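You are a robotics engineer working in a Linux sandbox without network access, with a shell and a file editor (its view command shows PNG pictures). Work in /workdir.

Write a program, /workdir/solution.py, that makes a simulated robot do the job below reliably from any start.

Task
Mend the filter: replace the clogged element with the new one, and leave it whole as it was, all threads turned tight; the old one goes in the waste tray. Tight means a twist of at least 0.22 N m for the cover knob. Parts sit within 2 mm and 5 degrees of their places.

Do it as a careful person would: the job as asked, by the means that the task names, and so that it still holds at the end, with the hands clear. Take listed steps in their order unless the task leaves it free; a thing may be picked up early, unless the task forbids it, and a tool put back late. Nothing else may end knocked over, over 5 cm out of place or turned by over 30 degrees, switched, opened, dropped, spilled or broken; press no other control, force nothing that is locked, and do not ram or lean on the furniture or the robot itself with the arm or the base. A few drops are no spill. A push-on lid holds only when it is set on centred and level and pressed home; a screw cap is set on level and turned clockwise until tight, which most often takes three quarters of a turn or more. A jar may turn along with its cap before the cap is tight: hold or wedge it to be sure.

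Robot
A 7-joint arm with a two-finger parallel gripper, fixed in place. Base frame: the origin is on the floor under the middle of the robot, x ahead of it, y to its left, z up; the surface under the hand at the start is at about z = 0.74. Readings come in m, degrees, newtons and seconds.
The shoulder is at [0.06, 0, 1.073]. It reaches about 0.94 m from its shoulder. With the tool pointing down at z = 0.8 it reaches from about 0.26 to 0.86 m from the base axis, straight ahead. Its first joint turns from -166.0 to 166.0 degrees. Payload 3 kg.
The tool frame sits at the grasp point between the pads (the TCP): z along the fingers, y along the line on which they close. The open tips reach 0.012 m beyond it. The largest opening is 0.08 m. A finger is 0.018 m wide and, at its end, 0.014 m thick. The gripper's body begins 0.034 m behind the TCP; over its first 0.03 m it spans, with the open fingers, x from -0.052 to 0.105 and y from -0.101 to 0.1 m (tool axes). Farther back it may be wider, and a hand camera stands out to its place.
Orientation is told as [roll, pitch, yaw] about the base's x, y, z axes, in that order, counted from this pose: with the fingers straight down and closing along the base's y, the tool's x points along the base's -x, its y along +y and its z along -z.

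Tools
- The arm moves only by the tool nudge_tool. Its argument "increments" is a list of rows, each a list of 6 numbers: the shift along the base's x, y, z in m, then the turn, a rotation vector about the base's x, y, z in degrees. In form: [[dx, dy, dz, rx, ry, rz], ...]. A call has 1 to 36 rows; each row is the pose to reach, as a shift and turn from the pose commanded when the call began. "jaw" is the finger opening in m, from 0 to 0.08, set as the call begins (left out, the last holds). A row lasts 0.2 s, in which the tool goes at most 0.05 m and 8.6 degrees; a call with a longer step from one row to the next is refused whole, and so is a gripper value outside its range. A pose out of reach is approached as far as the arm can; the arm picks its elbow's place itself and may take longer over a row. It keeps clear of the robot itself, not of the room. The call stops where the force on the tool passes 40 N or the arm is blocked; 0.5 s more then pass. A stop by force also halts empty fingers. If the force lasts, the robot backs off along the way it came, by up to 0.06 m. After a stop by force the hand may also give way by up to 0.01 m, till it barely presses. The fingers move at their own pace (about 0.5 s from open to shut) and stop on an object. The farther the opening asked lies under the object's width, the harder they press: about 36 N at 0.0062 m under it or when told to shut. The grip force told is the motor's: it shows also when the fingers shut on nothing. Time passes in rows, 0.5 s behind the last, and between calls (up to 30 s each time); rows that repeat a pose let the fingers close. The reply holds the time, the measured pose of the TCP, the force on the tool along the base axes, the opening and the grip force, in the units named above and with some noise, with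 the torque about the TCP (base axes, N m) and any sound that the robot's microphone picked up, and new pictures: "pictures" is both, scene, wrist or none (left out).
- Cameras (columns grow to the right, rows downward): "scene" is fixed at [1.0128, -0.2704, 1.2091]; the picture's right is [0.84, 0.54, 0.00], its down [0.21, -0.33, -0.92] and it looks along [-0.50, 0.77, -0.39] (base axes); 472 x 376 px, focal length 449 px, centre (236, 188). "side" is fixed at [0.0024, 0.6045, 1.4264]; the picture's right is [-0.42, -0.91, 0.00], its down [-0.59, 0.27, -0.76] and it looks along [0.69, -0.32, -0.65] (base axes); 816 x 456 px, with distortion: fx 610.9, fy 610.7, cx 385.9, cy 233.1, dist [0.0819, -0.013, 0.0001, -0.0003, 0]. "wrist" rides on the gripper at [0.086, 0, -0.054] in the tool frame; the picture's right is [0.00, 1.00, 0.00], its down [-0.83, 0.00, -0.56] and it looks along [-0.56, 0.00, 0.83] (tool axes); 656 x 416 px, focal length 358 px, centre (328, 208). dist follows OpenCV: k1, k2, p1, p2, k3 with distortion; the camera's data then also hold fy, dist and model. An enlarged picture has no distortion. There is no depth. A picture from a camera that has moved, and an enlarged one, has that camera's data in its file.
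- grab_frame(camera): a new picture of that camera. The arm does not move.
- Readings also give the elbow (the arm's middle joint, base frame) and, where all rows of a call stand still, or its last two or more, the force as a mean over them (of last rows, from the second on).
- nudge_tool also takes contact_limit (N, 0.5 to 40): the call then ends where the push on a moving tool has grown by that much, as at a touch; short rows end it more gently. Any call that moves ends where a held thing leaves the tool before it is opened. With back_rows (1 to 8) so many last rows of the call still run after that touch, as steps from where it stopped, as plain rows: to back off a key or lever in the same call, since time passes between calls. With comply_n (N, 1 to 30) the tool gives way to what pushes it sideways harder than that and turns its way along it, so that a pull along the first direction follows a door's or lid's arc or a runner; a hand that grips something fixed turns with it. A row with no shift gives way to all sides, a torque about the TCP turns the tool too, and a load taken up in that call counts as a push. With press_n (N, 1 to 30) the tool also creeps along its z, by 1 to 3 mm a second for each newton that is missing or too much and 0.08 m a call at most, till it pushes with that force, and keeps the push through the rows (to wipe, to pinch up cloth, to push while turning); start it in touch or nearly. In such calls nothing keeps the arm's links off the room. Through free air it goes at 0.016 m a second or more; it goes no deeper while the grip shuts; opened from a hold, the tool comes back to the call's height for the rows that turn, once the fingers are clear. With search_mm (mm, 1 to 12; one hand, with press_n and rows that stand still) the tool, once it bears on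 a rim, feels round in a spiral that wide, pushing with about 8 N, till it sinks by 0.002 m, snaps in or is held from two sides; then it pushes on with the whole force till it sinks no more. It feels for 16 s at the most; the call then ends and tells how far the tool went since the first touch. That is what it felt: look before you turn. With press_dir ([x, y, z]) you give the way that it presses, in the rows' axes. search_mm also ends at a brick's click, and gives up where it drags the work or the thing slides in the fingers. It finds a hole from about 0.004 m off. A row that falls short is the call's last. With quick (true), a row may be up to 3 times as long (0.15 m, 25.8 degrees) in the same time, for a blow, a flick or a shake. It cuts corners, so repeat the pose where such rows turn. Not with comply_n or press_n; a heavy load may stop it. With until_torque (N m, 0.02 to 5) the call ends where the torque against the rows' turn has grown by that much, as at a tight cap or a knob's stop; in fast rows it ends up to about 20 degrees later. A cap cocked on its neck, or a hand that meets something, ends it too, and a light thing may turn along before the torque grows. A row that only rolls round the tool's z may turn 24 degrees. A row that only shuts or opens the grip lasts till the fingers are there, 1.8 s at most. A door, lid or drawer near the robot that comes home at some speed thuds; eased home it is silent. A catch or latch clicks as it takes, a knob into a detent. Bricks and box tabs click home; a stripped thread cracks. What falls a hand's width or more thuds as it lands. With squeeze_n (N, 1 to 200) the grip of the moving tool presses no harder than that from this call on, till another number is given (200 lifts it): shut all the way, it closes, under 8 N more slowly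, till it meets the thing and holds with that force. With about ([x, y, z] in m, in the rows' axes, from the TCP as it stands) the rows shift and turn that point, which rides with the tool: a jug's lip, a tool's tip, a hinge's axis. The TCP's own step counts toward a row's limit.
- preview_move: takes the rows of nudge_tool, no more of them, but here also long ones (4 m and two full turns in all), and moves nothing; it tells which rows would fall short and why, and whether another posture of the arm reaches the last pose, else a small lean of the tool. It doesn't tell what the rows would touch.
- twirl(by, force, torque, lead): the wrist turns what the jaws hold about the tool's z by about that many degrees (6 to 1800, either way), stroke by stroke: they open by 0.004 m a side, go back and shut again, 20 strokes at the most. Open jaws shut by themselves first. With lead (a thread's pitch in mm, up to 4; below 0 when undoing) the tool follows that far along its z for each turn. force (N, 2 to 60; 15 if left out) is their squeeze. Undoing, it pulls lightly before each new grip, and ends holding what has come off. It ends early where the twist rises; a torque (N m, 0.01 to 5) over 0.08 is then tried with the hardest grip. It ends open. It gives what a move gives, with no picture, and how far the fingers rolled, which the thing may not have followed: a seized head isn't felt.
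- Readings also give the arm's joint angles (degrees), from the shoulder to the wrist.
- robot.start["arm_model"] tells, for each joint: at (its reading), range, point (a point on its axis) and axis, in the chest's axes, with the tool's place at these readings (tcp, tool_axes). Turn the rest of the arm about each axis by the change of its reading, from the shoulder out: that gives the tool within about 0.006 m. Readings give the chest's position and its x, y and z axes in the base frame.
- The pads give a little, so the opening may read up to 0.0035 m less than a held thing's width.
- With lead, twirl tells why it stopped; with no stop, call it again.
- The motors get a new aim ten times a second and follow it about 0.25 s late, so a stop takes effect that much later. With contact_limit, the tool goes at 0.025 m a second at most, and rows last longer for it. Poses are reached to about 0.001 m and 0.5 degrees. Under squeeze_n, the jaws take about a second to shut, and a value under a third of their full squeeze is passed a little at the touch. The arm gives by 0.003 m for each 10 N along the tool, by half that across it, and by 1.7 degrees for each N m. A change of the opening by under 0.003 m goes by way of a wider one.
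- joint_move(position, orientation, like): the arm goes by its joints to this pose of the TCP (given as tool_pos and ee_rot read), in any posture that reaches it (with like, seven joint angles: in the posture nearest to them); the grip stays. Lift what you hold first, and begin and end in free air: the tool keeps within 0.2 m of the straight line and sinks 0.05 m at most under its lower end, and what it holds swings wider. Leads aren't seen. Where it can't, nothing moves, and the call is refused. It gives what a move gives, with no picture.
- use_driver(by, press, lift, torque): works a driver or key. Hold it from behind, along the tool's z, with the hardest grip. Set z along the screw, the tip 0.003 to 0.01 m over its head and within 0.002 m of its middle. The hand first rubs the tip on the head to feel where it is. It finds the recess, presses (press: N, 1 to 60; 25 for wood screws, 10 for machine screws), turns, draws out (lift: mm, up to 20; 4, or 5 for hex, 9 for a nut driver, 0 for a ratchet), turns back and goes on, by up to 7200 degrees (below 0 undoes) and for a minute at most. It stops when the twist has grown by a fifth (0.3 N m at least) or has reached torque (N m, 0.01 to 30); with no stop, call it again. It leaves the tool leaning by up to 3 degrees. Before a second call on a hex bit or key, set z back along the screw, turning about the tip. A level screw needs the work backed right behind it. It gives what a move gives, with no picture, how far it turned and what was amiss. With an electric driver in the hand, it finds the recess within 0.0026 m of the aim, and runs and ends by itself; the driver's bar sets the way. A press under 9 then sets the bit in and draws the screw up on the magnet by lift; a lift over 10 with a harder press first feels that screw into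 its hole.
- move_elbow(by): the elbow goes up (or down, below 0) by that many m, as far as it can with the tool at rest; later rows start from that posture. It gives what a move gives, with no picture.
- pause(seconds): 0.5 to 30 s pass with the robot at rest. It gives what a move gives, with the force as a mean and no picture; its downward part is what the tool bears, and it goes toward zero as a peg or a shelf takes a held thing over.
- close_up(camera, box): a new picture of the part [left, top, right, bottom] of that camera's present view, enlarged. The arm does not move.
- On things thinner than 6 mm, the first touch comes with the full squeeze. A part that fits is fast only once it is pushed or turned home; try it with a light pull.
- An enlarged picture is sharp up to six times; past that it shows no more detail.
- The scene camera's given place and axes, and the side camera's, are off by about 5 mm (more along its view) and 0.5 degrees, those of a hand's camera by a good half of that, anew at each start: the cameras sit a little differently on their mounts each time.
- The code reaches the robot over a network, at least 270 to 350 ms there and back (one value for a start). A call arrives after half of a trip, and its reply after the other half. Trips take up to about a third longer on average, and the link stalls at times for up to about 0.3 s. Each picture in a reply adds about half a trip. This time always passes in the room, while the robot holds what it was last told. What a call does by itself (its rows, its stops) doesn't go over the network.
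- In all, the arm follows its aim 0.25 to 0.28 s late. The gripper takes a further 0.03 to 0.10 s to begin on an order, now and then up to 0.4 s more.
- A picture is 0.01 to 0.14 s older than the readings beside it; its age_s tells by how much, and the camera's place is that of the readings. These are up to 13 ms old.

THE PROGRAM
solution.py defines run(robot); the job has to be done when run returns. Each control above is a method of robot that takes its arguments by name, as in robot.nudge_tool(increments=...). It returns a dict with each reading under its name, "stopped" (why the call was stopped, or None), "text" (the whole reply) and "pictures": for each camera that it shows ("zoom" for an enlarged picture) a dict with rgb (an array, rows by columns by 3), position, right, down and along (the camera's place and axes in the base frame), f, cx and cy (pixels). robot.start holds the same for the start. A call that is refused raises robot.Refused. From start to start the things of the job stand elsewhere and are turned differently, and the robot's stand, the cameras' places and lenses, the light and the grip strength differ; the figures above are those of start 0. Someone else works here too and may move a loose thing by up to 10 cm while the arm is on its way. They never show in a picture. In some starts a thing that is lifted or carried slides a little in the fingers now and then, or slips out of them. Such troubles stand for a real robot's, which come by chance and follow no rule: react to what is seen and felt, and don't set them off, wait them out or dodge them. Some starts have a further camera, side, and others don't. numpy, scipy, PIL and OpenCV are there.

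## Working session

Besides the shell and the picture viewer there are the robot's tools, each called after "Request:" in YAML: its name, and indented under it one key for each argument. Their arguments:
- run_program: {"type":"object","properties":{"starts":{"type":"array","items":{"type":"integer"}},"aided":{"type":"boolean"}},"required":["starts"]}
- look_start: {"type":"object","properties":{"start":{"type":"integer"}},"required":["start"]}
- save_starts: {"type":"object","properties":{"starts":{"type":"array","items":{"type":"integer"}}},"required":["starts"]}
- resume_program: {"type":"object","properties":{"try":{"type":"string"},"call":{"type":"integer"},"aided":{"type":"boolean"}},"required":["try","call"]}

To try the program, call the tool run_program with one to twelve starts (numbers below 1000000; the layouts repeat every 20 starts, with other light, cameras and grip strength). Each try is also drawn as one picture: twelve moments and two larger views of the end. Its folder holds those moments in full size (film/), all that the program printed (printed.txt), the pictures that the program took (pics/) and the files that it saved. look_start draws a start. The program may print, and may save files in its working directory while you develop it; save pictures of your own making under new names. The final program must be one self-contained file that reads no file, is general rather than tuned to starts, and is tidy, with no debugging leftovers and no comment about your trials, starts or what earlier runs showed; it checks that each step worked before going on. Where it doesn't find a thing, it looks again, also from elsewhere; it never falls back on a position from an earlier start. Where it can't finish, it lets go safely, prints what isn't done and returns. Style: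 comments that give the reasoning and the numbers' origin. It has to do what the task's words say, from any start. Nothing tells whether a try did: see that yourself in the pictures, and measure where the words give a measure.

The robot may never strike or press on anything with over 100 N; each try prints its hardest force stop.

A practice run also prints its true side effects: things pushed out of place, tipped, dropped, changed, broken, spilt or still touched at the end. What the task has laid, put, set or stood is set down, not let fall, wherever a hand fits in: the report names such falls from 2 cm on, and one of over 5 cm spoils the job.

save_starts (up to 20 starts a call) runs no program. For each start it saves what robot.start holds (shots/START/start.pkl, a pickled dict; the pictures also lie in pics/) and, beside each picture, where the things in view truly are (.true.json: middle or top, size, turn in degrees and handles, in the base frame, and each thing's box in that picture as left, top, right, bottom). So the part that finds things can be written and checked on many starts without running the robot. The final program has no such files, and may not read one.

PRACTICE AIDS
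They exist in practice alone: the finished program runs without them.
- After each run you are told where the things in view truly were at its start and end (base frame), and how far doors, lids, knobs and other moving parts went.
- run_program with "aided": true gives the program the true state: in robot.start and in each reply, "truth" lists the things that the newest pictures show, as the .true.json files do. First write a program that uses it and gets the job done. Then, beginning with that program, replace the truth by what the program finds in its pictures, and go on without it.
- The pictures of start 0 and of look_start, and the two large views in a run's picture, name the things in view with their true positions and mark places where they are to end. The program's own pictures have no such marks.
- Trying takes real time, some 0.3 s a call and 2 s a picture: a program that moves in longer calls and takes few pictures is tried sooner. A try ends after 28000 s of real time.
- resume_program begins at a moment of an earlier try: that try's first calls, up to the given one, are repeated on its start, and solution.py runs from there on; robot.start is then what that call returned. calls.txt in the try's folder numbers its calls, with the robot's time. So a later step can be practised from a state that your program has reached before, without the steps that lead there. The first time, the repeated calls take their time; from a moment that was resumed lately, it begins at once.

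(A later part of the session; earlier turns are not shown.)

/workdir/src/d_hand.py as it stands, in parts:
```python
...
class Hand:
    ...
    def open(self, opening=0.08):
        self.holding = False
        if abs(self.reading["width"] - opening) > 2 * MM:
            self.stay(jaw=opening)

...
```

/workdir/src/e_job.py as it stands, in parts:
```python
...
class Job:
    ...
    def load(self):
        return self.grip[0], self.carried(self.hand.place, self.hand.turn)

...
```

```bash
cd /workdir; sed -n '30,40p' runs/029_start30/calls.txt | cut -c1-400; grep -h "twirl.*-1800" runs/02[89]_*/log.txt runs/016*/log.txt | awk '{print}' | sed 's/twirl 0 {[^}]*}//' | cut -c1-200 | grep -v "^   #3[0-9]  *1[0-9][0-9]\.[0-9] " | head -90
```

```text
30 63.1 s nudge_tool
31 63.5 s grab_frame
32 129.9 s twirl
33 192.3 s twirl
34 262.9 s twirl
35 337.2 s twirl
36 408.4 s twirl
37 461.0 s twirl
38 489.9 s twirl
39 491.7 s nudge_tool
40 494.4 s nudge_tool
   #33  202.8 [558.3, 416.4, 846.0] [0.3, 0.2, -103.3] F [-0.4, -0.1, 0.6] w 0.0547  ['fingers rolled: -900.0'] [-1, 47, 47, 102, -44, 51, -191]
   #34  275.6 [558.7, 417.8, 854.1] [0.9, 0.6, -103.6] F [0.3, 1.1, -0.1] w 0.0353 it has come off its thread and is still held ['fingers rolled: -900.0'] [-2, 46, 48, 102, -44, 51, -190]
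   #37  240.1 [590.6, -50.2, 852.9] [-0.4, 0.2, -138.9] F [-0.4, 0.1, -0.9] w 0.0355 it has come off its thread and is still held ['fingers rolled: -530.0'] [101, -64, -103, 125, -73, 65, -182]
   #37  207.8 [487.9, 417.4, 846.5] [0.3, 0.1, -93.9] F [0.5, 0.1, 0.0] w 0.0547  ['fingers rolled: -900.0'] [-5, 42, 52, 114, -46, 47, -192]
   #38  237.9 [487.4, 417.3, 852.0] [-0.1, 0.3, -94.0] F [0.1, -0.3, -1.1] w 0.0355 it has come off its thread and is still held ['fingers rolled: -360.0'] [-6, 42, 53, 114, -46, 48, -193]
   #40  146.2 [589.4, -50.4, 843.5] [0.4, 0.1, -130.5] F [0.4, -0.2, -0.7] w 0.0544  ['fingers rolled: -950.0'] [101, -64, -104, 125, -75, 64, -190]
   #41  208.2 [589.6, -50.6, 846.5] [-0.7, 0.5, -130.0] F [0.2, -0.2, -0.4] w 0.0544  ['fingers rolled: -720.0'] [101, -64, -103, 125, -74, 65, -191]
   #42  255.1 [589.1, -51.0, 854.6] [-0.9, 0.5, -129.6] F [0.8, -0.5, -1.0] w 0.0354 it has come off its thread and is still held ['fingers rolled: -540.0'] [100, -64, -102, 125, -73, 66, -192]
   #33  236.6 [593.7, 310.0, 852.4] [-0.4, 0.4, -112.8] F [-0.5, -0.9, -0.3] w 0.0355 it has come off its thread and is still held ['fingers rolled: -530.0'] [-15, 42, 48, 110, -42, 47, -191]
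   #44  143.7 [590.1, -150.2, 843.0] [0.5, 0.5, 150.1] F [-0.5, -0.7, -0.1] w 0.0545  ['fingers rolled: -870.0'] [-144, -34, 130, 125, 42, 39, -194]
   #45  218.4 [590.3, -150.2, 846.1] [-0.3, 0.8, 151.4] F [0.4, 0.2, 0.5] w 0.0545  ['fingers rolled: -900.0'] [-143, -34, 128, 125, 44, 40, -197]
   #46  283.9 [590.2, -149.8, 853.1] [-0.7, -1.0, 29.4] F [0.0, 0.5, 0.3] w 0.0347 it has come off its thread and is still held ['fingers rolled: -599.0'] [-130, -49, 113, 123, 62, 52, -84]
   #39  268.2 [590.2, -149.0, 849.8] [-0.2, -0.2, 53.9] F [0.4, 0.3, -0.6] w 0.0549  ['fingers rolled: -623.0'] [-31, 22, 15, 127, -10, 32, -62]
   #40  277.1 [589.1, -149.7, 854.8] [0.0, 0.5, -145.9] F [-0.1, 0.5, -1.2] w 0.0348 it has come off its thread and is still held ['fingers rolled: -160.0'] [-66, 31, 49, 126, -38, 39, -204]
   #33  260.1 [589.2, -100.4, 855.9] [0.7, 0.1, -139.9] F [0.8, 0.7, 0.2] w 0.0355 it has come off its thread and is still held ['fingers rolled: -720.0'] [-63, 30, 51, 128, -39, 38, -204]
   #35  209.7 [590.0, -0.2, 845.7] [0.1, -0.2, -129.7] F [0.7, -0.5, -1.1] w 0.0548  ['fingers rolled: -900.0'] [-50, 29, 48, 129, -37, 37, -204]
   #36  241.6 [590.4, -0.4, 852.6] [0.5, 0.0, -129.5] F [-0.3, -0.7, -0.8] w 0.0357 it has come off its thread and is still held ['fingers rolled: -360.0'] [-54, 30, 52, 129, -40, 38, -203]
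   #35  226.8 [590.7, -199.6, 854.2] [0.4, -0.2, -159.3] F [-0.3, 0.2, -0.6] w 0.0353 it has come off its thread and is still held ['fingers rolled: -360.0'] [-55, 27, 34, 123, -26, 37, -204]
   #34  207.8 [487.8, 488.1, 845.3] [0.0, 0.0, -94.3] F [0.3, -0.9, 0.1] w 0.0548  ['fingers rolled: -900.0'] [6, 48, 49, 102, -46, 52, -190]
   #35  239.7 [487.6, 487.8, 850.9] [0.1, 0.2, -94.4] F [1.0, -0.2, -0.1] w 0.0356 it has come off its thread and is still held ['fingers rolled: -360.0'] [5, 48, 50, 102, -45, 52, -190]
   #35  235.8 [488.1, 416.8, 852.5] [-0.2, 0.2, -93.6] F [0.1, -0.4, -0.6] w 0.0357 it has come off its thread and is still held ['fingers rolled: -540.0'] [-6, 42, 53, 114, -46, 48, -193]
   #34  237.9 [558.4, 417.2, 853.2] [-0.7, 0.3, -104.8] F [0.6, 0.4, -0.2] w 0.0355 it has come off its thread and is still held ['fingers rolled: -540.0'] [-2, 47, 48, 102, -43, 52, -190]
   #39  244.2 [590.2, -51.2, 855.5] [-0.1, 0.6, -138.5] F [-0.9, 1.2, 0.1] w 0.0354 it has come off its thread and is still held ['fingers rolled: -530.0'] [100, -63, -102, 125, -73, 65, -183]
   #36  206.8 [487.8, 416.4, 848.6] [0.5, 0.0, -93.9] F [-0.1, -0.5, -0.2] w 0.0546  ['fingers rolled: -900.0'] [-5, 41, 51, 114, -46, 46, -193]
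   #37  238.7 [487.8, 418.6, 854.4] [0.2, 0.2, -93.9] F [0.2, -0.7, -1.0] w 0.0352 it has come off its thread and is still held ['fingers rolled: -360.0'] [-6, 41, 52, 114, -46, 48, -193]
   #40  138.3 [589.8, -50.2, 843.8] [0.3, 0.0, 170.6] F [0.5, 0.3, -0.6] w 0.0545  ['fingers rolled: -890.0'] [-136, -30, 132, 129, 38, 36, -202]
   #41  200.8 [589.9, -50.0, 846.6] [0.0, 0.3, 171.1] F [0.0, 0.3, -0.3] w 0.0545  ['fingers rolled: -720.0'] [-133, -30, 130, 129, 40, 37, -204]
   #42  263.5 [590.3, -49.2, 849.5] [-0.7, 0.3, 171.2] F [-0.1, -0.1, 0.0] w 0.0547  ['fingers rolled: -720.0'] [-133, -30, 129, 129, 40, 38, -205]
   #43  324.5 [589.6, -50.0, 856.6] [0.5, -0.2, -12.4] F [-0.1, 0.0, 0.5] w 0.0346 it has come off its thread and is still held ['fingers rolled: -359.0'] [-116, -49, 110, 126, 62, 54, -33]
   #34  261.4 [594.0, 312.2, 852.0] [-0.4, -0.1, 97.5] F [-0.3, -1.6, 0.0] w 0.0353 it has come off its thread and is still held ['fingers rolled: -623.0'] [9, 31, 22, 112, -18, 40, -56]
   #38  258.5 [589.9, -150.6, 852.8] [-0.3, -0.6, -149.1] F [-0.3, 1.1, -0.5] w 0.0358 it has come off its thread and is still held ['fingers rolled: -720.0'] [-59, 28, 43, 125, -32, 38, -205]
   #33  224.6 [589.5, -99.9, 854.1] [0.1, -0.2, -147.7] F [0.0, 0.0, -0.9] w 0.0357 it has come off its thread and is still held ['fingers rolled: -350.0'] [-53, 26, 41, 128, -30, 36, -202]
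   #36  206.9 [589.9, -0.2, 848.7] [0.1, -0.2, -127.9] F [-0.8, -0.4, -0.6] w 0.0543  ['fingers rolled: -900.0'] [-50, 28, 48, 129, -37, 37, -207]
   #37  264.4 [589.1, -0.0, 855.8] [0.7, 0.5, -127.7] F [-0.7, -0.6, -0.9] w 0.035 it has come off its thread and is still held ['fingers rolled: -720.0'] [-56, 30, 54, 130, -41, 38, -204]
   #39  241.9 [590.2, -199.8, 852.9] [0.4, -0.2, -159.5] F [0.4, 0.2, 0.0] w 0.0358 it has come off its thread and is still held ['fingers rolled: -530.0'] [-57, 28, 36, 123, -28, 37, -202]
   #34  262.9 [487.8, 487.9, 848.7] [0.1, -0.9, 108.5] F [0.0, -0.5, 0.2] w 0.0544  ['fingers rolled: -622.0'] [26, 37, 24, 104, -20, 43, -48]
   #35  337.2 [487.8, 486.3, 859.5] [-0.2, 1.1, -88.3] F [0.3, -1.1, 0.0] w 0.0528  ['fingers rolled: -881.0'] [3, 48, 52, 103, -46, 52, -196]
   #36  408.4 [488.1, 488.4, 863.8] [0.0, 1.6, -91.0] F [0.4, -0.6, -0.9] w 0.0535  ['fingers rolled: -721.0'] [3, 47, 52, 103, -45, 52, -194]
   #37  461.0 [488.2, 486.9, 865.0] [-0.7, -1.5, 123.7] F [0.2, -0.9, -0.4] w 0.0528 it turns too hard, or the strokes slip, at about 0.64 N m ['fingers rolled: -260.0'] [22, 36, 28, 105, -22, 44, -62
   #38  489.9 [468.7, 468.7, 861.6] [-1.6, -0.4, -149.5] F [0.2, -0.1, 0.2] w 0.0 the grip shut on nothing ['fingers rolled: -102.0'] [7, 39, 45, 110, -35, 46, -140]
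   #37  245.2 [487.9, 417.8, 853.3] [0.1, -0.2, -94.0] F [0.1, -0.4, -0.4] w 0.0359 it has come off its thread and is still held ['fingers rolled: -540.0'] [-6, 42, 53, 114, -46, 48, -192]
   #37  254.7 [589.6, -49.7, 852.7] [0.1, 0.4, 171.8] F [-0.1, 0.0, -0.2] w 0.0357 it has come off its thread and is still held ['fingers rolled: -720.0'] [-133, -29, 129, 129, 38, 37, -203]
   #35  211.4 [589.7, -50.3, 846.2] [0.1, 0.0, -139.3] F [-0.6, -0.8, 0.1] w 0.0546  ['fingers rolled: -900.0'] [-50, 27, 43, 129, -33, 35, -204]
   #36  256.3 [589.6, -49.8, 853.2] [0.0, -0.1, -139.6] F [0.4, -0.3, -0.6] w 0.0355 it has come off its thread and is still held ['fingers rolled: -540.0'] [-51, 26, 44, 130, -32, 36, -204]
   #36  256.2 [487.9, 487.8, 851.6] [-0.1, 0.3, -94.6] F [0.5, 0.2, 0.5] w 0.0542  ['fingers rolled: -720.0'] [5, 48, 50, 102, -46, 52, -190]
   #37  320.1 [487.5, 487.7, 853.9] [-0.1, 0.4, 106.0] F [-0.2, 0.4, -0.3] w 0.0547  ['fingers rolled: -381.0'] [27, 36, 24, 104, -21, 44, -44]
   #38  329.0 [487.7, 487.9, 859.2] [0.1, -0.5, -93.8] F [1.0, 0.3, -0.6] w 0.0347 it has come off its thread and is still held ['fingers rolled: -160.0'] [5, 48, 51, 102, -45, 54, -191]
   #31  202.2 [487.9, 417.0, 847.0] [0.8, 0.1, -93.7] F [-0.1, -0.4, 0.1] w 0.0548  ['fingers rolled: -900.0'] [-5, 42, 52, 114, -47, 46, -192]
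   #32  248.2 [487.5, 416.7, 854.8] [0.6, 0.6, -93.1] F [-0.4, 0.0, -1.1] w 0.0356 it has come off its thread and is still held ['fingers rolled: -540.0'] [-6, 41, 53, 115, -46, 47, -193]
   #36  256.6 [453.0, 452.7, 853.0] [-0.2, 0.0, -84.2] F [-0.1, 0.2, -0.6] w 0.0357 it has come off its thread and is still held ['fingers rolled: -720.0'] [-2, 44, 55, 113, -48, 49, -197]
   #34  205.1 [200.0, 639.7, 846.6] [0.5, -0.4, -59.4] F [0.9, -0.2, -0.4] w 0.0547  ['fingers rolled: -900.0'] [32, 52, 54, 100, -51, 56, -194]
   #35  250.8 [200.0, 640.4, 852.0] [0.3, 0.2, -59.6] F [0.2, 0.0, 0.4] w 0.0358 it has come off its thread and is still held ['fingers rolled: -540.0'] [32, 52, 54, 100, -51, 56, -194]
   #39  214.5 [523.2, 381.6, 846.3] [0.9, 0.0, -93.9] F [0.0, -0.8, 0.4] w 0.0548  ['fingers rolled: -900.0'] [-9, 42, 51, 114, -46, 46, -197]
   #40  246.3 [522.9, 381.3, 852.8] [0.5, 0.4, -93.4] F [-0.2, -0.8, 0.7] w 0.0355 it has come off its thread and is still held ['fingers rolled: -360.0'] [-10, 42, 52, 114, -46, 47, -198]
   #38  208.1 [590.2, -50.0, 848.7] [0.1, -0.2, -138.5] F [0.0, 0.4, 0.4] w 0.0547  ['fingers rolled: -900.0'] [-49, 26, 42, 129, -31, 35, -205]
   #39  239.0 [589.5, -49.9, 855.0] [0.3, 0.0, -138.2] F [0.6, -0.1, -0.2] w 0.0352 it has come off its thread and is still held ['fingers rolled: -360.0'] [-54, 27, 47, 130, -34, 36, -204]
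   #34  235.7 [589.9, -150.0, 853.9] [-0.8, 0.2, -149.7] F [-0.5, 0.0, -0.1] w 0.0356 it has come off its thread and is still held ['fingers rolled: -540.0'] [-62, 29, 45, 125, -33, 38, -204]
   #39  213.1 [589.5, -50.4, 845.7] [-0.1, 0.3, -129.2] F [0.1, 0.6, -0.3] w 0.0544  ['fingers rolled: -900.0'] [101, -64, -103, 125, -74, 65, -192]
   #40  244.1 [590.9, -49.7, 852.2] [0.0, 0.1, -139.4] F [0.3, 0.1, 0.0] w 0.0357 it has come off its thread and is still held ['fingers rolled: -350.0'] [101, -63, -103, 125, -74, 65, -182]
   #38  201.5 [593.7, 452.6, 848.6] [0.7, -0.1, -104.2] F [0.0, 0.4, 0.0] w 0.0546  ['fingers rolled: -720.0'] [6, 53, 44, 88, -42, 56, -193]
   #39  246.9 [594.1, 452.3, 855.8] [0.3, 0.0, -103.8] F [0.0, -0.7, 0.3] w 0.0356 it has come off its thread and is still held ['fingers rolled: -540.0'] [6, 52, 44, 88, -42, 57, -194]
   #35  201.5 [488.0, 487.3, 848.7] [-0.3, 0.2, -94.9] F [0.7, -0.8, -0.6] w 0.0542  ['fingers rolled: -900.0'] [6, 48, 49, 102, -45, 52, -190]
   #36  246.7 [487.8, 487.8, 854.5] [0.2, -0.1, -94.4] F [0.3, -0.2, -0.6] w 0.0352 it has come off its thread and is still held ['fingers rolled: -540.0'] [5, 48, 50, 102, -45, 53, -190]
   #36  208.4 [589.8, -100.1, 846.9] [-0.5, 0.2, 160.8] F [-0.1, 0.1, -0.5] w 0.0545  ['fingers rolled: -900.0'] [-138, -32, 128, 127, 42, 39, -200]
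   #37  278.8 [589.5, -100.3, 849.7] [-0.2, -0.4, 55.2] F [-1.0, 0.3, -0.7] w 0.0553  ['fingers rolled: -599.0'] [-125, -45, 115, 126, 58, 49, -104]
   #38  310.9 [589.9, -100.5, 855.9] [-0.5, 0.2, -176.7] F [-0.2, 0.0, 0.3] w 0.0347 it has come off its thread and is still held ['fingers rolled: -291.0'] [-160, -22, 150, 129, 21, 34, -209]
```

```bash
cd /workdir; grep -n "^>\|^<\|INJ\|now\|reach\|preview" runs/029_start32/log.txt | sed -n '20,150p' | cut -c1-240
```

```text
44:< plan_grip (0.1908804476261139, 0, np.float64(0.056400000000000006))
54:< grasp True
55:> unscrew #34 wall 64
60:< unscrew True
63:> set_down [480.2, 69.2, 740.2] 180.2 0.0 #41 wall 314
72:< set_down True
76:   #53 move_ 0 {'by': 0.3} 284.8 [479.9, 71.2, 890.3] [-0.1, 0.1, 0.3] F [-0.3, -0.2, 0.1] w 0.0566  ['out of reach, approached as far as the arm can: row 1'] [-111, 2, 120, 151, -4, 30, 12]
78:< put_aside True
79:> put_aside cover #54 wall 345
81:   #56 move_ 0 {'by': 0.3} 289.5 [593.1, -52.3, 897.6] [-0.1, 0.1, 0.3] F [-0.4, 1.0, -0.7] w 0.0566  ['out of reach, approached as far as the arm can: row 1'] [-142, -18, 137, 130, 19, 39, -19]
83:> grasp cover [590.9, -50.4, 794.2] tilt 0.5@-166 #57 wall 349
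84:> plan_grip cover [590.9, -50.4, 794.2] tilt 0.5@-166 #57 wall 349
85:< plan_grip (0.1908804476261139, 0, 0.08)
94:< grasp True
97:> set_down [450.6, -50.9, 740.2] 0.2 0.0 #68 wall 371
102:INJECTED drop of cover row 6 of 11
103:  now ([322.0, -51.0, 764.0], 180)
105:> search cover [486.0, -51.1, 795.0] #74 wall 381
108:   #77 move_ 0 {'by': 0.3} 327.5 [424.2, -51.4, 968.6] [0.2, -0.2, 0.3] F [-0.7, -0.8, 0.4] w 0.0794  ['out of reach, approached as far as the arm can: row 1'] [-21, -23, 14, 159, 8, 44, -14]
109:> guesses cover  0.7  #78 wall 387
110:< guesses ['[755.0, 107.6, 767.5] tilt 0.9@138']
111:> confirm cover   #78 wall 391
113:   #80 move_ 0 {'by': 0.3} 338.1 [754.5, 107.6, 890.8] [0.1, -0.2, 50.6] F [-0.6, -0.3, -0.1] w 0.0794  ['out of reach, approached as far as the arm can: row 1'] [4, 39, 5, 90, -4, 52, -40]
119:< confirm None
120:> guesses cover  0.8  #83 wall 405
121:< guesses ['[768.7, -161.7, 778.5] tilt 149.3@176']
122:> confirm cover   #83 wall 435
127:   #87 move_ 0 {'by': 0.3} 381.2 [769.6, -162.4, 890.6] [0.2, -0.1, -49.5] F [0.0, -0.3, -0.9] w 0.0794  ['out of reach, approached as far as the arm can: row 1'] [-1, 44, -16, 81, 14, 56, 30]
130:< confirm None
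132:> guesses cover  0.7  #90 wall 461
133:< guesses []
134:> guesses cover  0.8  #90 wall 465
135:< guesses ['[748.5, 23.3, 782.3] tilt 148.0@-176']
136:> confirm cover   #90 wall 489
141:   #94 move_ 0 {'by': 0.3} 424.9 [750.2, 23.6, 890.5] [0.2, -0.1, -49.1] F [-0.5, 0.3, 0.2] w 0.0794  ['out of reach, approached as far as the arm can: row 1'] [15, 37, -16, 93, 12, 51, 44]
144:< confirm None
146:   #97 move_ 0 {'by': 0.3} 432.5 [422.4, -271.7, 967.0] [0.1, 0.0, 0.3] F [0.1, 0.1, 0.1] w 0.0794  ['out of reach, approached as far as the arm can: row 1'] [-7, -8, -30, 144, -6, 44, -33]
147:> guesses cover  0.7  #98 wall 519
148:< guesses []
149:> guesses cover  0.8  #98 wall 523
150:< guesses ['[743.2, 96.3, 769.6] tilt 149.8@-174', '[736.6, 92.6, 781.2] tilt 151.0@-164', '[741.3, 90.1, 781.5] tilt 154.8@161']
151:> confirm cover   #98 wall 544
158:   #102 move_ 0 {'by': 0.3} 466.9 [744.7, 97.0, 889.5] [-0.1, -0.1, -49.6] F [-0.9, -0.1, -0.3] w 0.0794  ['out of reach, approached as far as the arm can: row 1'] [20, 38, -14, 93, 11, 51, 51]
163:< confirm None
165:   #105 move_ 0 {'by': 0.3} 475.4 [321.2, -68.9, 969.9] [0.0, 0.1, 0.4] F [0.6, 0.5, 0.5] w 0.0794  ['out of reach, approached as far as the arm can: row 1'] [6, -49, -26, 174, -24, 55, 2]
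166:> guesses cover  0.7  #106 wall 574
167:< guesses ['[323.4, -51.1, 760.3] tilt 177.9@-151', '[328.0, -51.8, 758.7] tilt 3.8@-8', '[567.0, -53.2, 841.6] tilt 25.5@-1']
168:> confirm cover   #106 wall 579
169:   #107 nudge 12  482.2 [326.1, -58.2, 905.0] [0.0, -0.1, 31.0] F [0.3, 0.2, 0.0] w 0.0794  ["out of reach, approached as far as the arm can: row 8 (row 8: the arm would meet the robot's body; short by 0.006 m and 3.0 degrees)"] 
170:   #108 move_ 0 {'by': 0.3} 483.4 [326.0, -58.1, 905.1] [0.0, -0.1, 30.9] F [0.0, -0.3, 0.9] w 0.0794  ['out of reach, approached as far as the arm can: row 1'] [34, -52, -63, 174, -59, 55, -4]
174:< confirm [323.3, -51.1, 760.9] tilt 178.4@-143
175:< search [323.3, -51.1, 760.9] tilt 178.4@-143
176:> put_aside cover #109 wall 586
177:   #110 nudge 9  486.7 [324.5, -57.8, 904.0] [0.0, -0.1, 30.4] F [-0.3, 0.6, -0.4] w 0.0794  ["out of reach, approached as far as the arm can: row 3 (row 3: the arm would meet the robot's body; short by 0.006 m and 4.0 degrees)"] 
178:   #111 move_ 0 {'by': 0.3} 487.9 [324.6, -57.9, 904.1] [0.0, -0.1, 30.4] F [0.7, 0.5, 0.3] w 0.0794  ['out of reach, approached as far as the arm can: row 1'] [33, -52, -63, 174, -59, 55, -4]
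180:> grasp cover [323.3, -50.8, 763.1] tilt 179.7@-102 #112 wall 591
181:> plan_grip cover [323.3, -50.8, 763.1] tilt 179.7@-102 #112 wall 591
182:   #113 preview short would fall short: row 3, 4, 5, 6, 7, 8 (row 3: the arm would meet the robot's body; short by 0.038 m and 16.0 degrees; no clear posture reaches the last pose from here; it does with the tool turned by [-9.0, 11.0, 
183:   #114 preview short would fall short: row 2, 3, 4, 5 (row 2: the arm would meet the robot's body; short by 0.038 m and 18.0 degrees; another posture of the arm reaches the last pose)
184:   #115 preview short would fall short: row 3, 4, 5, 6, 7, 8 (row 3: the arm would meet the robot's body; short by 0.038 m and 23.0 degrees; no clear posture reaches the last pose from here; it does with the tool turned by [-12.0, 3.0, 
185:   #116 preview short would fall short: row 2, 3, 4, 5 (row 2: the arm would meet the robot's body; short by 0.038 m and 16.0 degrees; another posture of the arm reaches the last pose)
186:   #117 preview short would fall short: row 3, 4, 5, 6, 7, 8, 9 (row 3: the arm would meet the robot's body; short by 0.026 m and 20.0 degrees; another posture of the arm reaches the last pose)
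187:   #118 preview short would fall short: row 2, 3, 4, 5 (row 2: the arm would meet the robot's body; short by 0.038 m and 18.0 degrees; another posture of the arm reaches the last pose)
188:   #119 preview short would fall short: row 3, 4, 5, 6, 7, 8, 9 (row 3: the arm would meet the robot's body; short by 0.026 m and 25.0 degrees; another posture of the arm reaches the last pose)
189:   #120 preview short would fall short: row 3, 4 (row 3: the arm would meet the robot's body; short by 0.039 m and 16.0 degrees; another posture of the arm reaches the last pose)
190:   #121 preview short would fall short: row 2, 3, 4, 5 (row 2: the arm would meet the robot's body; short by 0.037 m and 22.0 degrees; another posture of the arm reaches the last pose)
191:   #122 preview short would fall short: row 3, 4, 5, 6, 7, 8, 9, 10 (row 3: the arm would meet the robot's body; short by 0.019 m and 23.0 degrees; another posture of the arm reaches the last pose)
192:< plan_grip (np.float64(15.190880447626114), 55, 0.08)
200:< grasp True
203:> set_down [390.6, -51.1, 740.2] -44.8 -33.0 #134 wall 618
213:< set_down True
216:   #146 move_ 0 {'by': 0.3} 540.0 [392.2, -50.0, 890.5] [0.2, 0.3, -0.2] F [0.0, 0.2, -0.4] w 0.0796  ['out of reach, approached as far as the arm can: row 1'] [147, 17, -152, 167, 17, 29, -20]
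218:> search cover [390.3, -51.3, 767.6] #147 wall 654
220:   #149 move_ 0 {'by': 0.3} 544.3 [324.8, -50.7, 969.4] [0.1, 0.3, 0.1] F [0.5, 1.2, -0.1] w 0.0796  ['out of reach, approached as far as the arm can: row 1'] [150, 48, -156, 174, 22, 54, -27]
221:> guesses cover  0.7  #150 wall 658
222:< guesses ['[394.4, -46.5, 770.7] tilt 90.0@-44']
223:> confirm cover   #150 wall 663
225:   #152 move_ 0 {'by': 0.3} 553.6 [396.9, -45.4, 887.9] [0.1, 0.2, 50.1] F [0.7, -0.3, -1.3] w 0.0796  ['out of reach, approached as far as the arm can: row 1'] [143, 16, -145, 166, 19, 29, -71]
228:< confirm [394.7, -46.7, 769.9] tilt 90.2@-44
229:< search [394.7, -46.7, 769.9] tilt 90.2@-44
230:< put_aside False
231:> put_aside cover #153 wall 670
233:   #155 move_ 0 {'by': 0.3} 559.6 [395.7, -45.7, 890.0] [0.2, 0.0, 0.0] F [0.8, 0.3, -0.4] w 0.0796  ['out of reach, approached as far as the arm can: row 1'] [133, 19, -134, 166, 28, 31, -27]
235:> grasp cover [394.2, -46.6, 770.6] tilt 90.4@-44 #156 wall 675
236:> plan_grip cover [394.2, -46.6, 770.6] tilt 90.4@-44 #156 wall 675
237:< plan_grip (np.float64(-44.379687993432604), 55, 0.08)
246:< grasp True
249:> set_down [450.7, -90.9, 740.2] -44.8 -33.0 #168 wall 696
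258:< set_down False
259:> set_down [481.0, -170.8, 740.2] -44.8 -33.0 #177 wall 722
269:< set_down False
270:> set_down [541.1, -210.6, 740.2] 0.2 -33.0 #186 wall 745
280:< set_down False
281:> set_down [420.4, -11.0, 740.2] 0.2 -33.0 #195 wall 772
290:< set_down False
291:   #204 preview short would fall short: row 7, 8, 9 (row 7: the arm would meet the robot's body; short by 0.001 m and 11.0 degrees; another posture of the arm reaches the last pose)
292:> set_down [421.0, -171.0, 740.2] -44.8 -33.0 #205 wall 794
297:INJECTED drop of cover row 18 of 21
298:  now ([357.0, -95.0, 764.0], 180)
300:> search cover [421.3, -169.2, 796.6] #211 wall 809
303:   #214 move_ 0 {'by': 0.3} 662.6 [358.3, -167.3, 965.6] [0.2, 0.0, 0.3] F [-0.2, -1.0, 0.1] w 0.0801  ['out of reach, approached as far as the arm can: row 1'] [-9, -29, -22, 163, -15, 45, -19]
304:> guesses cover  0.7  #215 wall 816
305:< guesses ['[358.8, -94.5, 759.9] tilt 179.5@-123', '[360.2, -93.4, 763.6] tilt 0.9@68']
306:> confirm cover   #215 wall 819
308:   #217 move_ 0 {'by': 0.3} 671.1 [360.0, -93.6, 891.5] [0.1, -0.2, 50.5] F [0.2, 0.2, 0.2] w 0.0801  ['out of reach, approached as far as the arm can: row 1'] [5, -21, -28, 171, -20, 30, -55]
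312:< confirm [358.4, -94.8, 760.0] tilt 179.2@-105
313:< search [358.4, -94.8, 760.0] tilt 179.2@-105
314:> put_aside cover #218 wall 827
316:   #220 move_ 0 {'by': 0.3} 677.6 [358.7, -95.1, 889.0] [0.1, -0.3, 0.3] F [0.4, -0.2, 0.4] w 0.0801  ['out of reach, approached as far as the arm can: row 1'] [-4, -20, -18, 172, -12, 28, -10]
318:> grasp cover [357.7, -95.9, 763.6] tilt 179.7@168 #221 wall 832
319:> plan_grip cover [357.7, -95.9, 763.6] tilt 179.7@168 #221 wall 832
320:< plan_grip (np.float64(0.1908804476261139), -33, 0.08)
328:< grasp True
331:   #233 preview short would fall short: row 13, 14, 15 (row 13: joint 5, 7 at its end (1 is at the shoulder); short by 0.002 m and 4.0 degrees; another posture of the arm reaches the last pose)
332:   #235 preview short would fall short: row 13, 14, 15 (row 13: joint 5, 7 at its end (1 is at the shoulder); short by 0.002 m and 4.0 degrees; another posture of the arm reaches the last pose)
333:   #237 preview short would fall short: row 10, 11, 14, 15 (row 10: joint 5, 6 at its end (1 is at the shoulder); short by 0.004 m and 4.0 degrees; another posture of the arm reaches the last pose)
334:> set_down [391.0, -171.1, 740.2] 0.2 55.0 #239 wall 859
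343:< set_down True
346:   #250 move_ 0 {'by': 0.3} 725.0 [393.4, -169.9, 890.0] [0.0, 0.0, 0.3] F [-0.2, 0.1, 0.0] w 0.0797  ['out of reach, approached as far as the arm can: row 1'] [111, 12, -134, 160, 18, 29, -40]
348:< put_aside False
349:> put_aside cover #251 wall 890
351:   #253 move_ 0 {'by': 0.3} 728.4 [393.4, -175.2, 891.1] [0.0, 0.0, 0.3] F [0.0, 0.5, -0.1] w 0.0797  ['out of reach, approached as far as the arm can: row 1'] [110, 12, -134, 160, 17, 29, -40]
353:> grasp cover [391.3, -175.0, 769.6] tilt 90.0@-179 #254 wall 893
354:> plan_grip cover [391.3, -175.0, 769.6] tilt 90.0@-179 #254 wall 893
355:< plan_grip (np.float64(0.5420640551099893), -33, 0.08)
364:< grasp True
367:> set_down [450.6, -50.9, 740.2] -134.8 55.0 #266 wall 914
377:< set_down True
379:   #277 nudge 18  773.6 [448.3, -51.5, 893.1] [1.3, 8.9, -134.8] F [-0.9, 0.1, -0.6] w 0.0793  ['out of reach, approached as far as the arm can: row 10 (row 10: joint 5, 6 at its end (1 is at the shoulder); short by 0.002 m and 3.0 degr
380:   #278 move_ 0 {'by': 0.3} 774.8 [448.1, -51.6, 892.7] [1.3, 8.9, -134.8] F [-0.4, 0.5, 0.1] w 0.0793  ['out of reach, approached as far as the arm can: row 1'] [125, -20, -130, 129, 164, -32, -39]
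382:< put_aside True
```

```bash
cd /workdir; sed -n '235,296p' runs/029_start32/log.txt | cut -c1-250; sed -n '364,380p' runs/029_start32/log.txt | cut -c1-330; python3 -c "
import pickle;s=pickle.load(open('shots/17/start.pkl','rb'));print(s['arm_model'])"
```

```text
> grasp cover [394.2, -46.6, 770.6] tilt 90.4@-44 #156 wall 675
> plan_grip cover [394.2, -46.6, 770.6] tilt 90.4@-44 #156 wall 675
< plan_grip (np.float64(-44.379687993432604), 55, 0.08)
   #158 nudge 20  565.9 [393.1, -48.8, 891.1] [-0.2, 55.2, -44.7] F [-0.3, 0.1, 0.8] w 0.0796   [113, -20, -134, 134, 10, 82, 24]
   #159 nudge 18 {'contact_limit': 4} 570.3 [394.9, -47.0, 800.5] [-0.1, 55.2, -44.6] F [-0.3, 0.5, -0.1] w 0.0796   [120, -35, -141, 132, 2, 71, 27]
   #160 nudge 4 {'contact_limit': 4} 572.0 [393.9, -46.7, 782.7] [-0.1, 55.2, -44.6] F [0.0, -0.5, -0.3] w 0.0796   [120, -38, -142, 132, 0, 69, 27]
   #161 nudge 3 {'contact_limit': 4} 573.5 [393.7, -47.4, 771.5] [-0.1, 55.2, -44.6] F [-0.5, -0.3, -0.2] w 0.0796   [121, -39, -143, 131, -1, 68, 27]
  near 60 cover [390.7, -43.4, 769.4] tilt 102.1@-45 q 0.50 moved [-3.5, 3.2, -1.2] err [-3.3, 2.6, -0.6] tilt 90 yaw -135.0
   #163 nudge 2 {'contact_limit': 4} 575.7 [393.8, -44.9, 770.4] [-0.1, 55.2, -44.6] F [0.6, 0.4, 0.2] w 0.0796   [121, -40, -143, 131, -1, 68, 28]
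   #164 nudge 5 {'jaw': 0, 'squeeze_n': 30} 578.4 [393.8, -44.9, 770.2] [-0.1, 55.2, -44.6] F [-0.4, -0.6, 0.3] w 0.0593   [121, -40, -143, 131, -1, 68, 28]
  near 61 cover [391.9, -42.7, 767.0] tilt 101.0@-44 q 0.55 moved [1.2, 0.7, -2.4] err [-3.1, 3.3, -3.0] tilt 90 yaw -135.0
< grasp True
   #166 nudge 1 {'contact_limit': 12} 580.9 [392.5, -44.3, 785.7] [-0.1, 55.2, -44.6] F [-0.1, 1.1, 0.0] w 0.0593   [120, -37, -142, 132, 1, 69, 27]
  near 62 cover [390.6, -41.8, 782.5] tilt 101.0@-44 q 0.54 moved [-0.0, 0.3, -0.1] err [-3.4, 3.2, -2.5] tilt 90 yaw -135.0
> set_down [450.7, -90.9, 740.2] -44.8 -33.0 #168 wall 696
   #169 nudge 1  583.6 [392.4, -44.5, 800.8] [-0.1, 55.2, -44.6] F [0.2, -0.3, -1.3] w 0.0593   [119, -34, -140, 133, 2, 70, 27]
   #170 nudge 16  588.9 [448.1, -88.7, 798.9] [0.1, -32.7, -45.1] F [-0.8, 0.3, -0.5] w 0.0593   [80, -56, -107, 158, -128, 63, 119]
  near 63 cover [449.7, -89.9, 795.4] tilt 13.3@-43 q 0.57 moved [-0.9, 0.7, -0.3] err [1.7, -0.9, -4.6] tilt 2 yaw -132.0
   #172 nudge 3 {'contact_limit': 4} 592.1 [447.9, -88.9, 789.7] [0.1, -32.7, -45.1] F [0.1, 0.8, -0.3] w 0.0593   [81, -58, -109, 158, -130, 65, 118]
  near 64 cover [449.5, -90.1, 785.9] tilt 13.3@-41 q 0.57 moved [0.0, -0.1, -0.3] err [1.5, -1.1, -5.1] tilt 2 yaw -132.0
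   #174 nudge 11 {'contact_limit': 4} 596.2 [449.1, -88.5, 769.3] [0.3, -33.0, -45.2] F [0.4, -0.1, -1.7] w 0.0593   [79, -71, -112, 157, -137, 73, 113]
  near 65 cover [450.7, -89.6, 765.8] tilt 13.0@-45 q 0.61 moved [-0.1, 0.2, 0.2] err [1.7, -0.6, -4.2] tilt 2 yaw -132.0
   #176 nudge 1 {'contact_limit': 4} 598.2 [448.5, -89.4, 768.9] [0.3, -33.0, -45.2] F [-0.2, -0.6, -1.1] w 0.0593   [79, -70, -112, 157, -137, 73, 113]
< set_down False
> set_down [481.0, -170.8, 740.2] -44.8 -33.0 #177 wall 722
   #178 nudge 2  600.0 [448.0, -87.4, 794.8] [0.3, -33.0, -45.2] F [-0.2, -0.5, -1.5] w 0.0593   [76, -69, -107, 159, -133, 74, 112]
   #179 nudge 5  601.8 [477.6, -169.5, 793.9] [0.3, -32.8, -45.1] F [-0.2, 1.4, -1.5] w 0.0593   [71, -69, -109, 151, -133, 64, 101]
  near 66 cover [478.4, -170.9, 790.4] tilt 13.2@-50 q 0.51 moved [-0.7, -0.4, 0.1] err [0.4, -0.9, -4.6] tilt 2 yaw -132.0
   #181 nudge 2 {'contact_limit': 4} 604.1 [478.9, -170.4, 788.8] [0.2, -32.9, -45.1] F [-0.3, 0.2, -0.8] w 0.0593   [72, -70, -110, 150, -133, 64, 102]
  near 67 cover None q 0.00 moved None 
  near 68 cover [487.4, -175.1, 783.0] tilt 13.7@-29 q 0.51 moved [7.7, -3.2, -2.4] err [8.4, -4.1, -7.0] tilt 2 yaw -132.0
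   #183 nudge 9 {'contact_limit': 4} 608.0 [479.1, -170.7, 772.6] [0.2, -32.8, -45.1] F [0.1, -0.2, -1.2] w 0.0593   [73, -71, -112, 149, -136, 64, 103]
  near 69 cover [482.4, -172.5, 768.1] tilt 14.1@-26 q 0.62 moved [-5.1, 2.9, 1.4] err [2.4, -1.5, -5.9] tilt 2 yaw -132.0
   #185 nudge 2 {'contact_limit': 4} 610.2 [479.0, -170.9, 770.6] [0.2, -32.8, -45.1] F [-0.3, 0.3, -0.7] w 0.0593   [73, -71, -113, 149, -136, 64, 103]
< set_down False
> set_down [541.1, -210.6, 740.2] 0.2 -33.0 #186 wall 745
   #187 nudge 3  612.3 [478.0, -171.3, 799.6] [0.2, -32.9, -45.1] F [0.4, 0.4, 0.1] w 0.0593   [70, -69, -108, 151, -132, 64, 101]
   #188 nudge 21  617.4 [538.9, -210.6, 801.6] [0.0, -33.0, -0.2] F [-0.5, 0.4, -1.9] w 0.0593   [67, -82, -112, 135, -119, 40, 35]
  near 70 cover [541.8, -210.4, 796.8] tilt 13.9@17 q 0.53 moved [-0.7, -0.9, -0.3] err [1.8, 0.6, -5.2] tilt 2 yaw -87.0
   #190 nudge 3 {'contact_limit': 4} 619.8 [537.3, -211.5, 790.6] [0.0, -32.9, -0.2] F [0.2, -0.2, -1.0] w 0.0593   [68, -83, -113, 134, -121, 39, 35]
  near 71 cover None q 0.00 moved None 
  near 72 cover None q 0.00 moved None 
   #192 nudge 11 {'contact_limit': 4} 624.0 [538.0, -211.2, 768.1] [0.1, -32.8, 0.3] F [-0.2, 0.0, -2.1] w 0.0593   [71, -81, -117, 132, -123, 35, 37]
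  near 73 cover [539.7, -211.0, 764.1] tilt 13.8@16 q 0.55 moved [-1.1, -0.1, 0.8] err [0.7, -0.0, -4.9] tilt 2 yaw -86.0
   #194 nudge 1 {'contact_limit': 4} 626.0 [538.1, -211.0, 769.9] [0.1, -32.9, 0.3] F [0.2, -0.3, -0.6] w 0.0593   [70, -81, -116, 132, -123, 35, 37]
< set_down False
> set_down [420.4, -11.0, 740.2] 0.2 -33.0 #195 wall 772
   #196 nudge 2  627.7 [539.3, -209.8, 795.4] [0.1, -32.9, 0.2] F [-0.5, 0.1, -1.0] w 0.0593   [69, -78, -114, 134, -119, 36, 36]
   #197 nudge 11  630.9 [417.3, -9.2, 795.1] [0.1, -32.9, 0.2] F [0.6, -0.7, -1.9] w 0.0593   [65, -78, -117, 165, -145, 54, 65]
  near 74 cover [419.2, -9.9, 790.9] tilt 13.6@14 q 0.62 moved [0.1, -0.8, -0.2] err [1.2, 0.1, -5.1] tilt 2 yaw -86.0
   #199 nudge 2 {'contact_limit': 4} 633.0 [418.6, -10.7, 789.1] [0.1, -32.9, 0.2] F [0.6, -0.5, -0.9] w 0.0593   [66, -79, -118, 164, -146, 54, 66]
  near 75 cover [417.1, -11.5, 786.0] tilt 14.1@19 q 0.55 moved [-3.4, -0.2, 1.1] err [-1.9, -0.5, -4.0] tilt 2 yaw -86.0
   #201 nudge 11 {'contact_limit': 4} 637.0 [418.4, -11.8, 770.5] [0.1, -32.9, 0.2] F [0.3, -0.3, -1.4] w 0.0593   [67, -80, -122, 162, -149, 53, 66]
  near 76 cover [419.7, -11.8, 765.6] tilt 14.4@16 q 0.63 moved [2.8, 0.9, -1.9] err [0.7, 0.2, -6.4] tilt 2 yaw -86.0
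   #203 nudge 1 {'contact_limit': 4} 639.0 [417.8, -12.7, 770.2] [0.1, -32.9, 0.2] F [0.0, -0.1, -0.7] w 0.0593   [67, -79, -122, 162, -149, 53, 66]
< set_down False
   #204 preview short would fall short: row 7, 8, 9 (row 7: the arm would meet the robot's body; short by 0.001 m and 11.0 degrees; another posture of the arm reaches the last pose)
> set_down [421.0, -171.0, 740.2] -44.8 -33.0 #205 wall 794
   #206 nudge 3  641.4 [417.2, -11.3, 799.9] [0.1, -32.9, 0.2] F [0.4, 0.8, -0.6] w 0.0593   [64, -78, -116, 165, -144, 54, 64]
   #207 nudge 18  645.9 [421.2, -169.0, 805.1] [0.2, -16.3, -44.6] F [0.5, 1.0, -1.6] w 0.0593   [58, -73, -104, 155, -112, 66, 84]
   #208 nudge 3 {'jaw': 0.0693} 647.4 [420.0, -168.6, 801.6] [7.8, -31.8, -48.5] F [0.8, 0.3, -1.0] w 0.0693   [53, -74, -111, 160, -139, 60, 95]
   #209 nudge 3 {'jaw': 0} 650.5 [420.0, -168.7, 801.5] [7.8, -31.8, -48.6] F [-0.7, -0.6, 0.0] w 0.0001   [53, -74, -111, 160, -139, 60, 95]
< grasp True
   #264 nudge 1 {'contact_limit': 12} 746.5 [390.2, -176.6, 789.6] [0.2, -33.0, 0.8] F [0.4, 0.9, -1.4] w 0.0586   [114, -17, -146, 150, 143, 15, -177]
  near 91 cover [391.4, -176.7, 786.4] tilt 89.8@-179 q 0.91 moved [-0.0, 0.4, -0.2] err [-0.6, -0.7, 1.4] tilt 90 yaw -89.0
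> set_down [450.6, -50.9, 740.2] -134.8 55.0 #266 wall 914
   #267 nudge 1  749.7 [388.5, -175.2, 800.7] [0.2, -33.0, 0.8] F [0.7, 0.5, -1.1] w 0.0586   [113, -14, -143, 152, 140, 14, -173]
   #268 nudge 20  754.6 [422.8, -108.2, 805.3] [-0.1, 0.1, -75.6] F [0.7, 0.2, -1.3] w 0.0586   
   #269 nudge 20  759.5 [447.2, -50.8, 789.7] [-0.2, 54.9, -135.0] F [-0.9, 0.4, -1.1] w 0.0586   [78, -74, -111, 139, 125, -13, -45]
  near 92 cover [450.2, -49.4, 788.6] tilt 2.0@34 q 0.95 moved [0.8, -1.0, 0.3] err [0.2, -1.4, 0.6] tilt 2 yaw 166.0
   #271 nudge 2 {'contact_limit': 4} 761.8 [448.2, -51.5, 780.9] [0.6, 54.9, -134.3] F [-0.2, -0.9, -0.9] w 0.0586   [78, -74, -112, 139, 124, -12, -45]
  near 93 cover [451.0, -49.8, 780.0] tilt 1.9@49 q 0.94 moved [-0.1, 0.4, 0.2] err [0.0, -0.8, 1.0] tilt 2 yaw 166.0
   #273 nudge 10 {'contact_limit': 4} 765.4 [447.9, -51.6, 766.1] [0.6, 54.9, -134.2] F [0.0, 0.0, -1.2] w 0.0586 stopped in row 9: the force on the tool changed by as much a  [79, -76, -114, 138, 122, -11, -45]
  near 94 cover [450.8, -50.3, 765.5] tilt 1.1@42 q 0.91 moved [0.1, -0.5, 0.3] err [-0.2, -1.3, 0.5] tilt 0 yaw 167.0
   #275 nudge 3 {'jaw': 0.08} 768.0 [448.0, -51.7, 766.2] [0.6, 54.9, -134.2] F [0.0, 0.5, -0.5] w 0.0793   [79, -76, -114, 138, 122, -11, -45]
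< set_down True
   #276 nudge 9  770.7 [447.0, -52.8, 890.5] [0.6, 54.8, -134.3] F [0.0, 0.5, 0.0] w 0.0793   [71, -70, -94, 144, 130, -20, -37]
   #277 nudge 18  773.6 [448.3, -51.5, 893.1] [1.3, 8.9, -134.8] F [-0.9, 0.1, -0.6] w 0.0793  ['out of reach, approached as far as the arm can: row 10 (row 10: joint 5, 6 at its end (1 is at the shoulder); short by 0.002 m and 3.0 degrees)'] [126, -20, -130, 129, 164, -32, -40]
   #278 move_ 0 {'by': 0.3} 774.8 [448.1, -51.6, 892.7] [1.3, 8.9, -134.8] F [-0.4, 0.5, 0.1] w 0.0793  ['out of reach, approached as far as the arm can: row 1'] [125, -20, -130, 129, 164, -32, -39]
{'at': [5.7, -34.84, 0.74, 152.58, 0.47, 62.27, 6.08], 'range': [[-164.0, 164.0], [-99.0, 99.0], [-164.0, 164.0], [6.0, 174.0], [-164.0, 164.0], [-33.0, 179.0], [-209.0, 119.0]], 'point': [[0.06, 0.0, 0.0], [0.06, 0.0, 0.0], [-0.1196, -0.0179, 0.2594], [-0.0524, -0.0101, 0.3065], [0.3237, 0.0306, 0.2008], [0.3237, 0.0306, 0.2008], [0.4112, 0.0399, 0.0937]], 'axis': [[0.0, 0.0, 1.0], [-0.0993, 0.9951, 0.0], [-0.5685, -0.0567, 0.8207], [-0.1098, 0.9939, -0.0074], [0.8801, 0.0938, -0.4655], [-0.106, 0.9944, -0.0002], [-0.0001, -0.0002, -1.0]], 'slides': [False, False, False, False, False, False, False], 'tcp': [0.4112, 0.0399, -0.0063], 'tool_axes': [[-1.0, -0.0001, 0.0001], [-0.0001, 1.0, -0.0002], [-0.0001, -0.0002, -1.0]]}
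```

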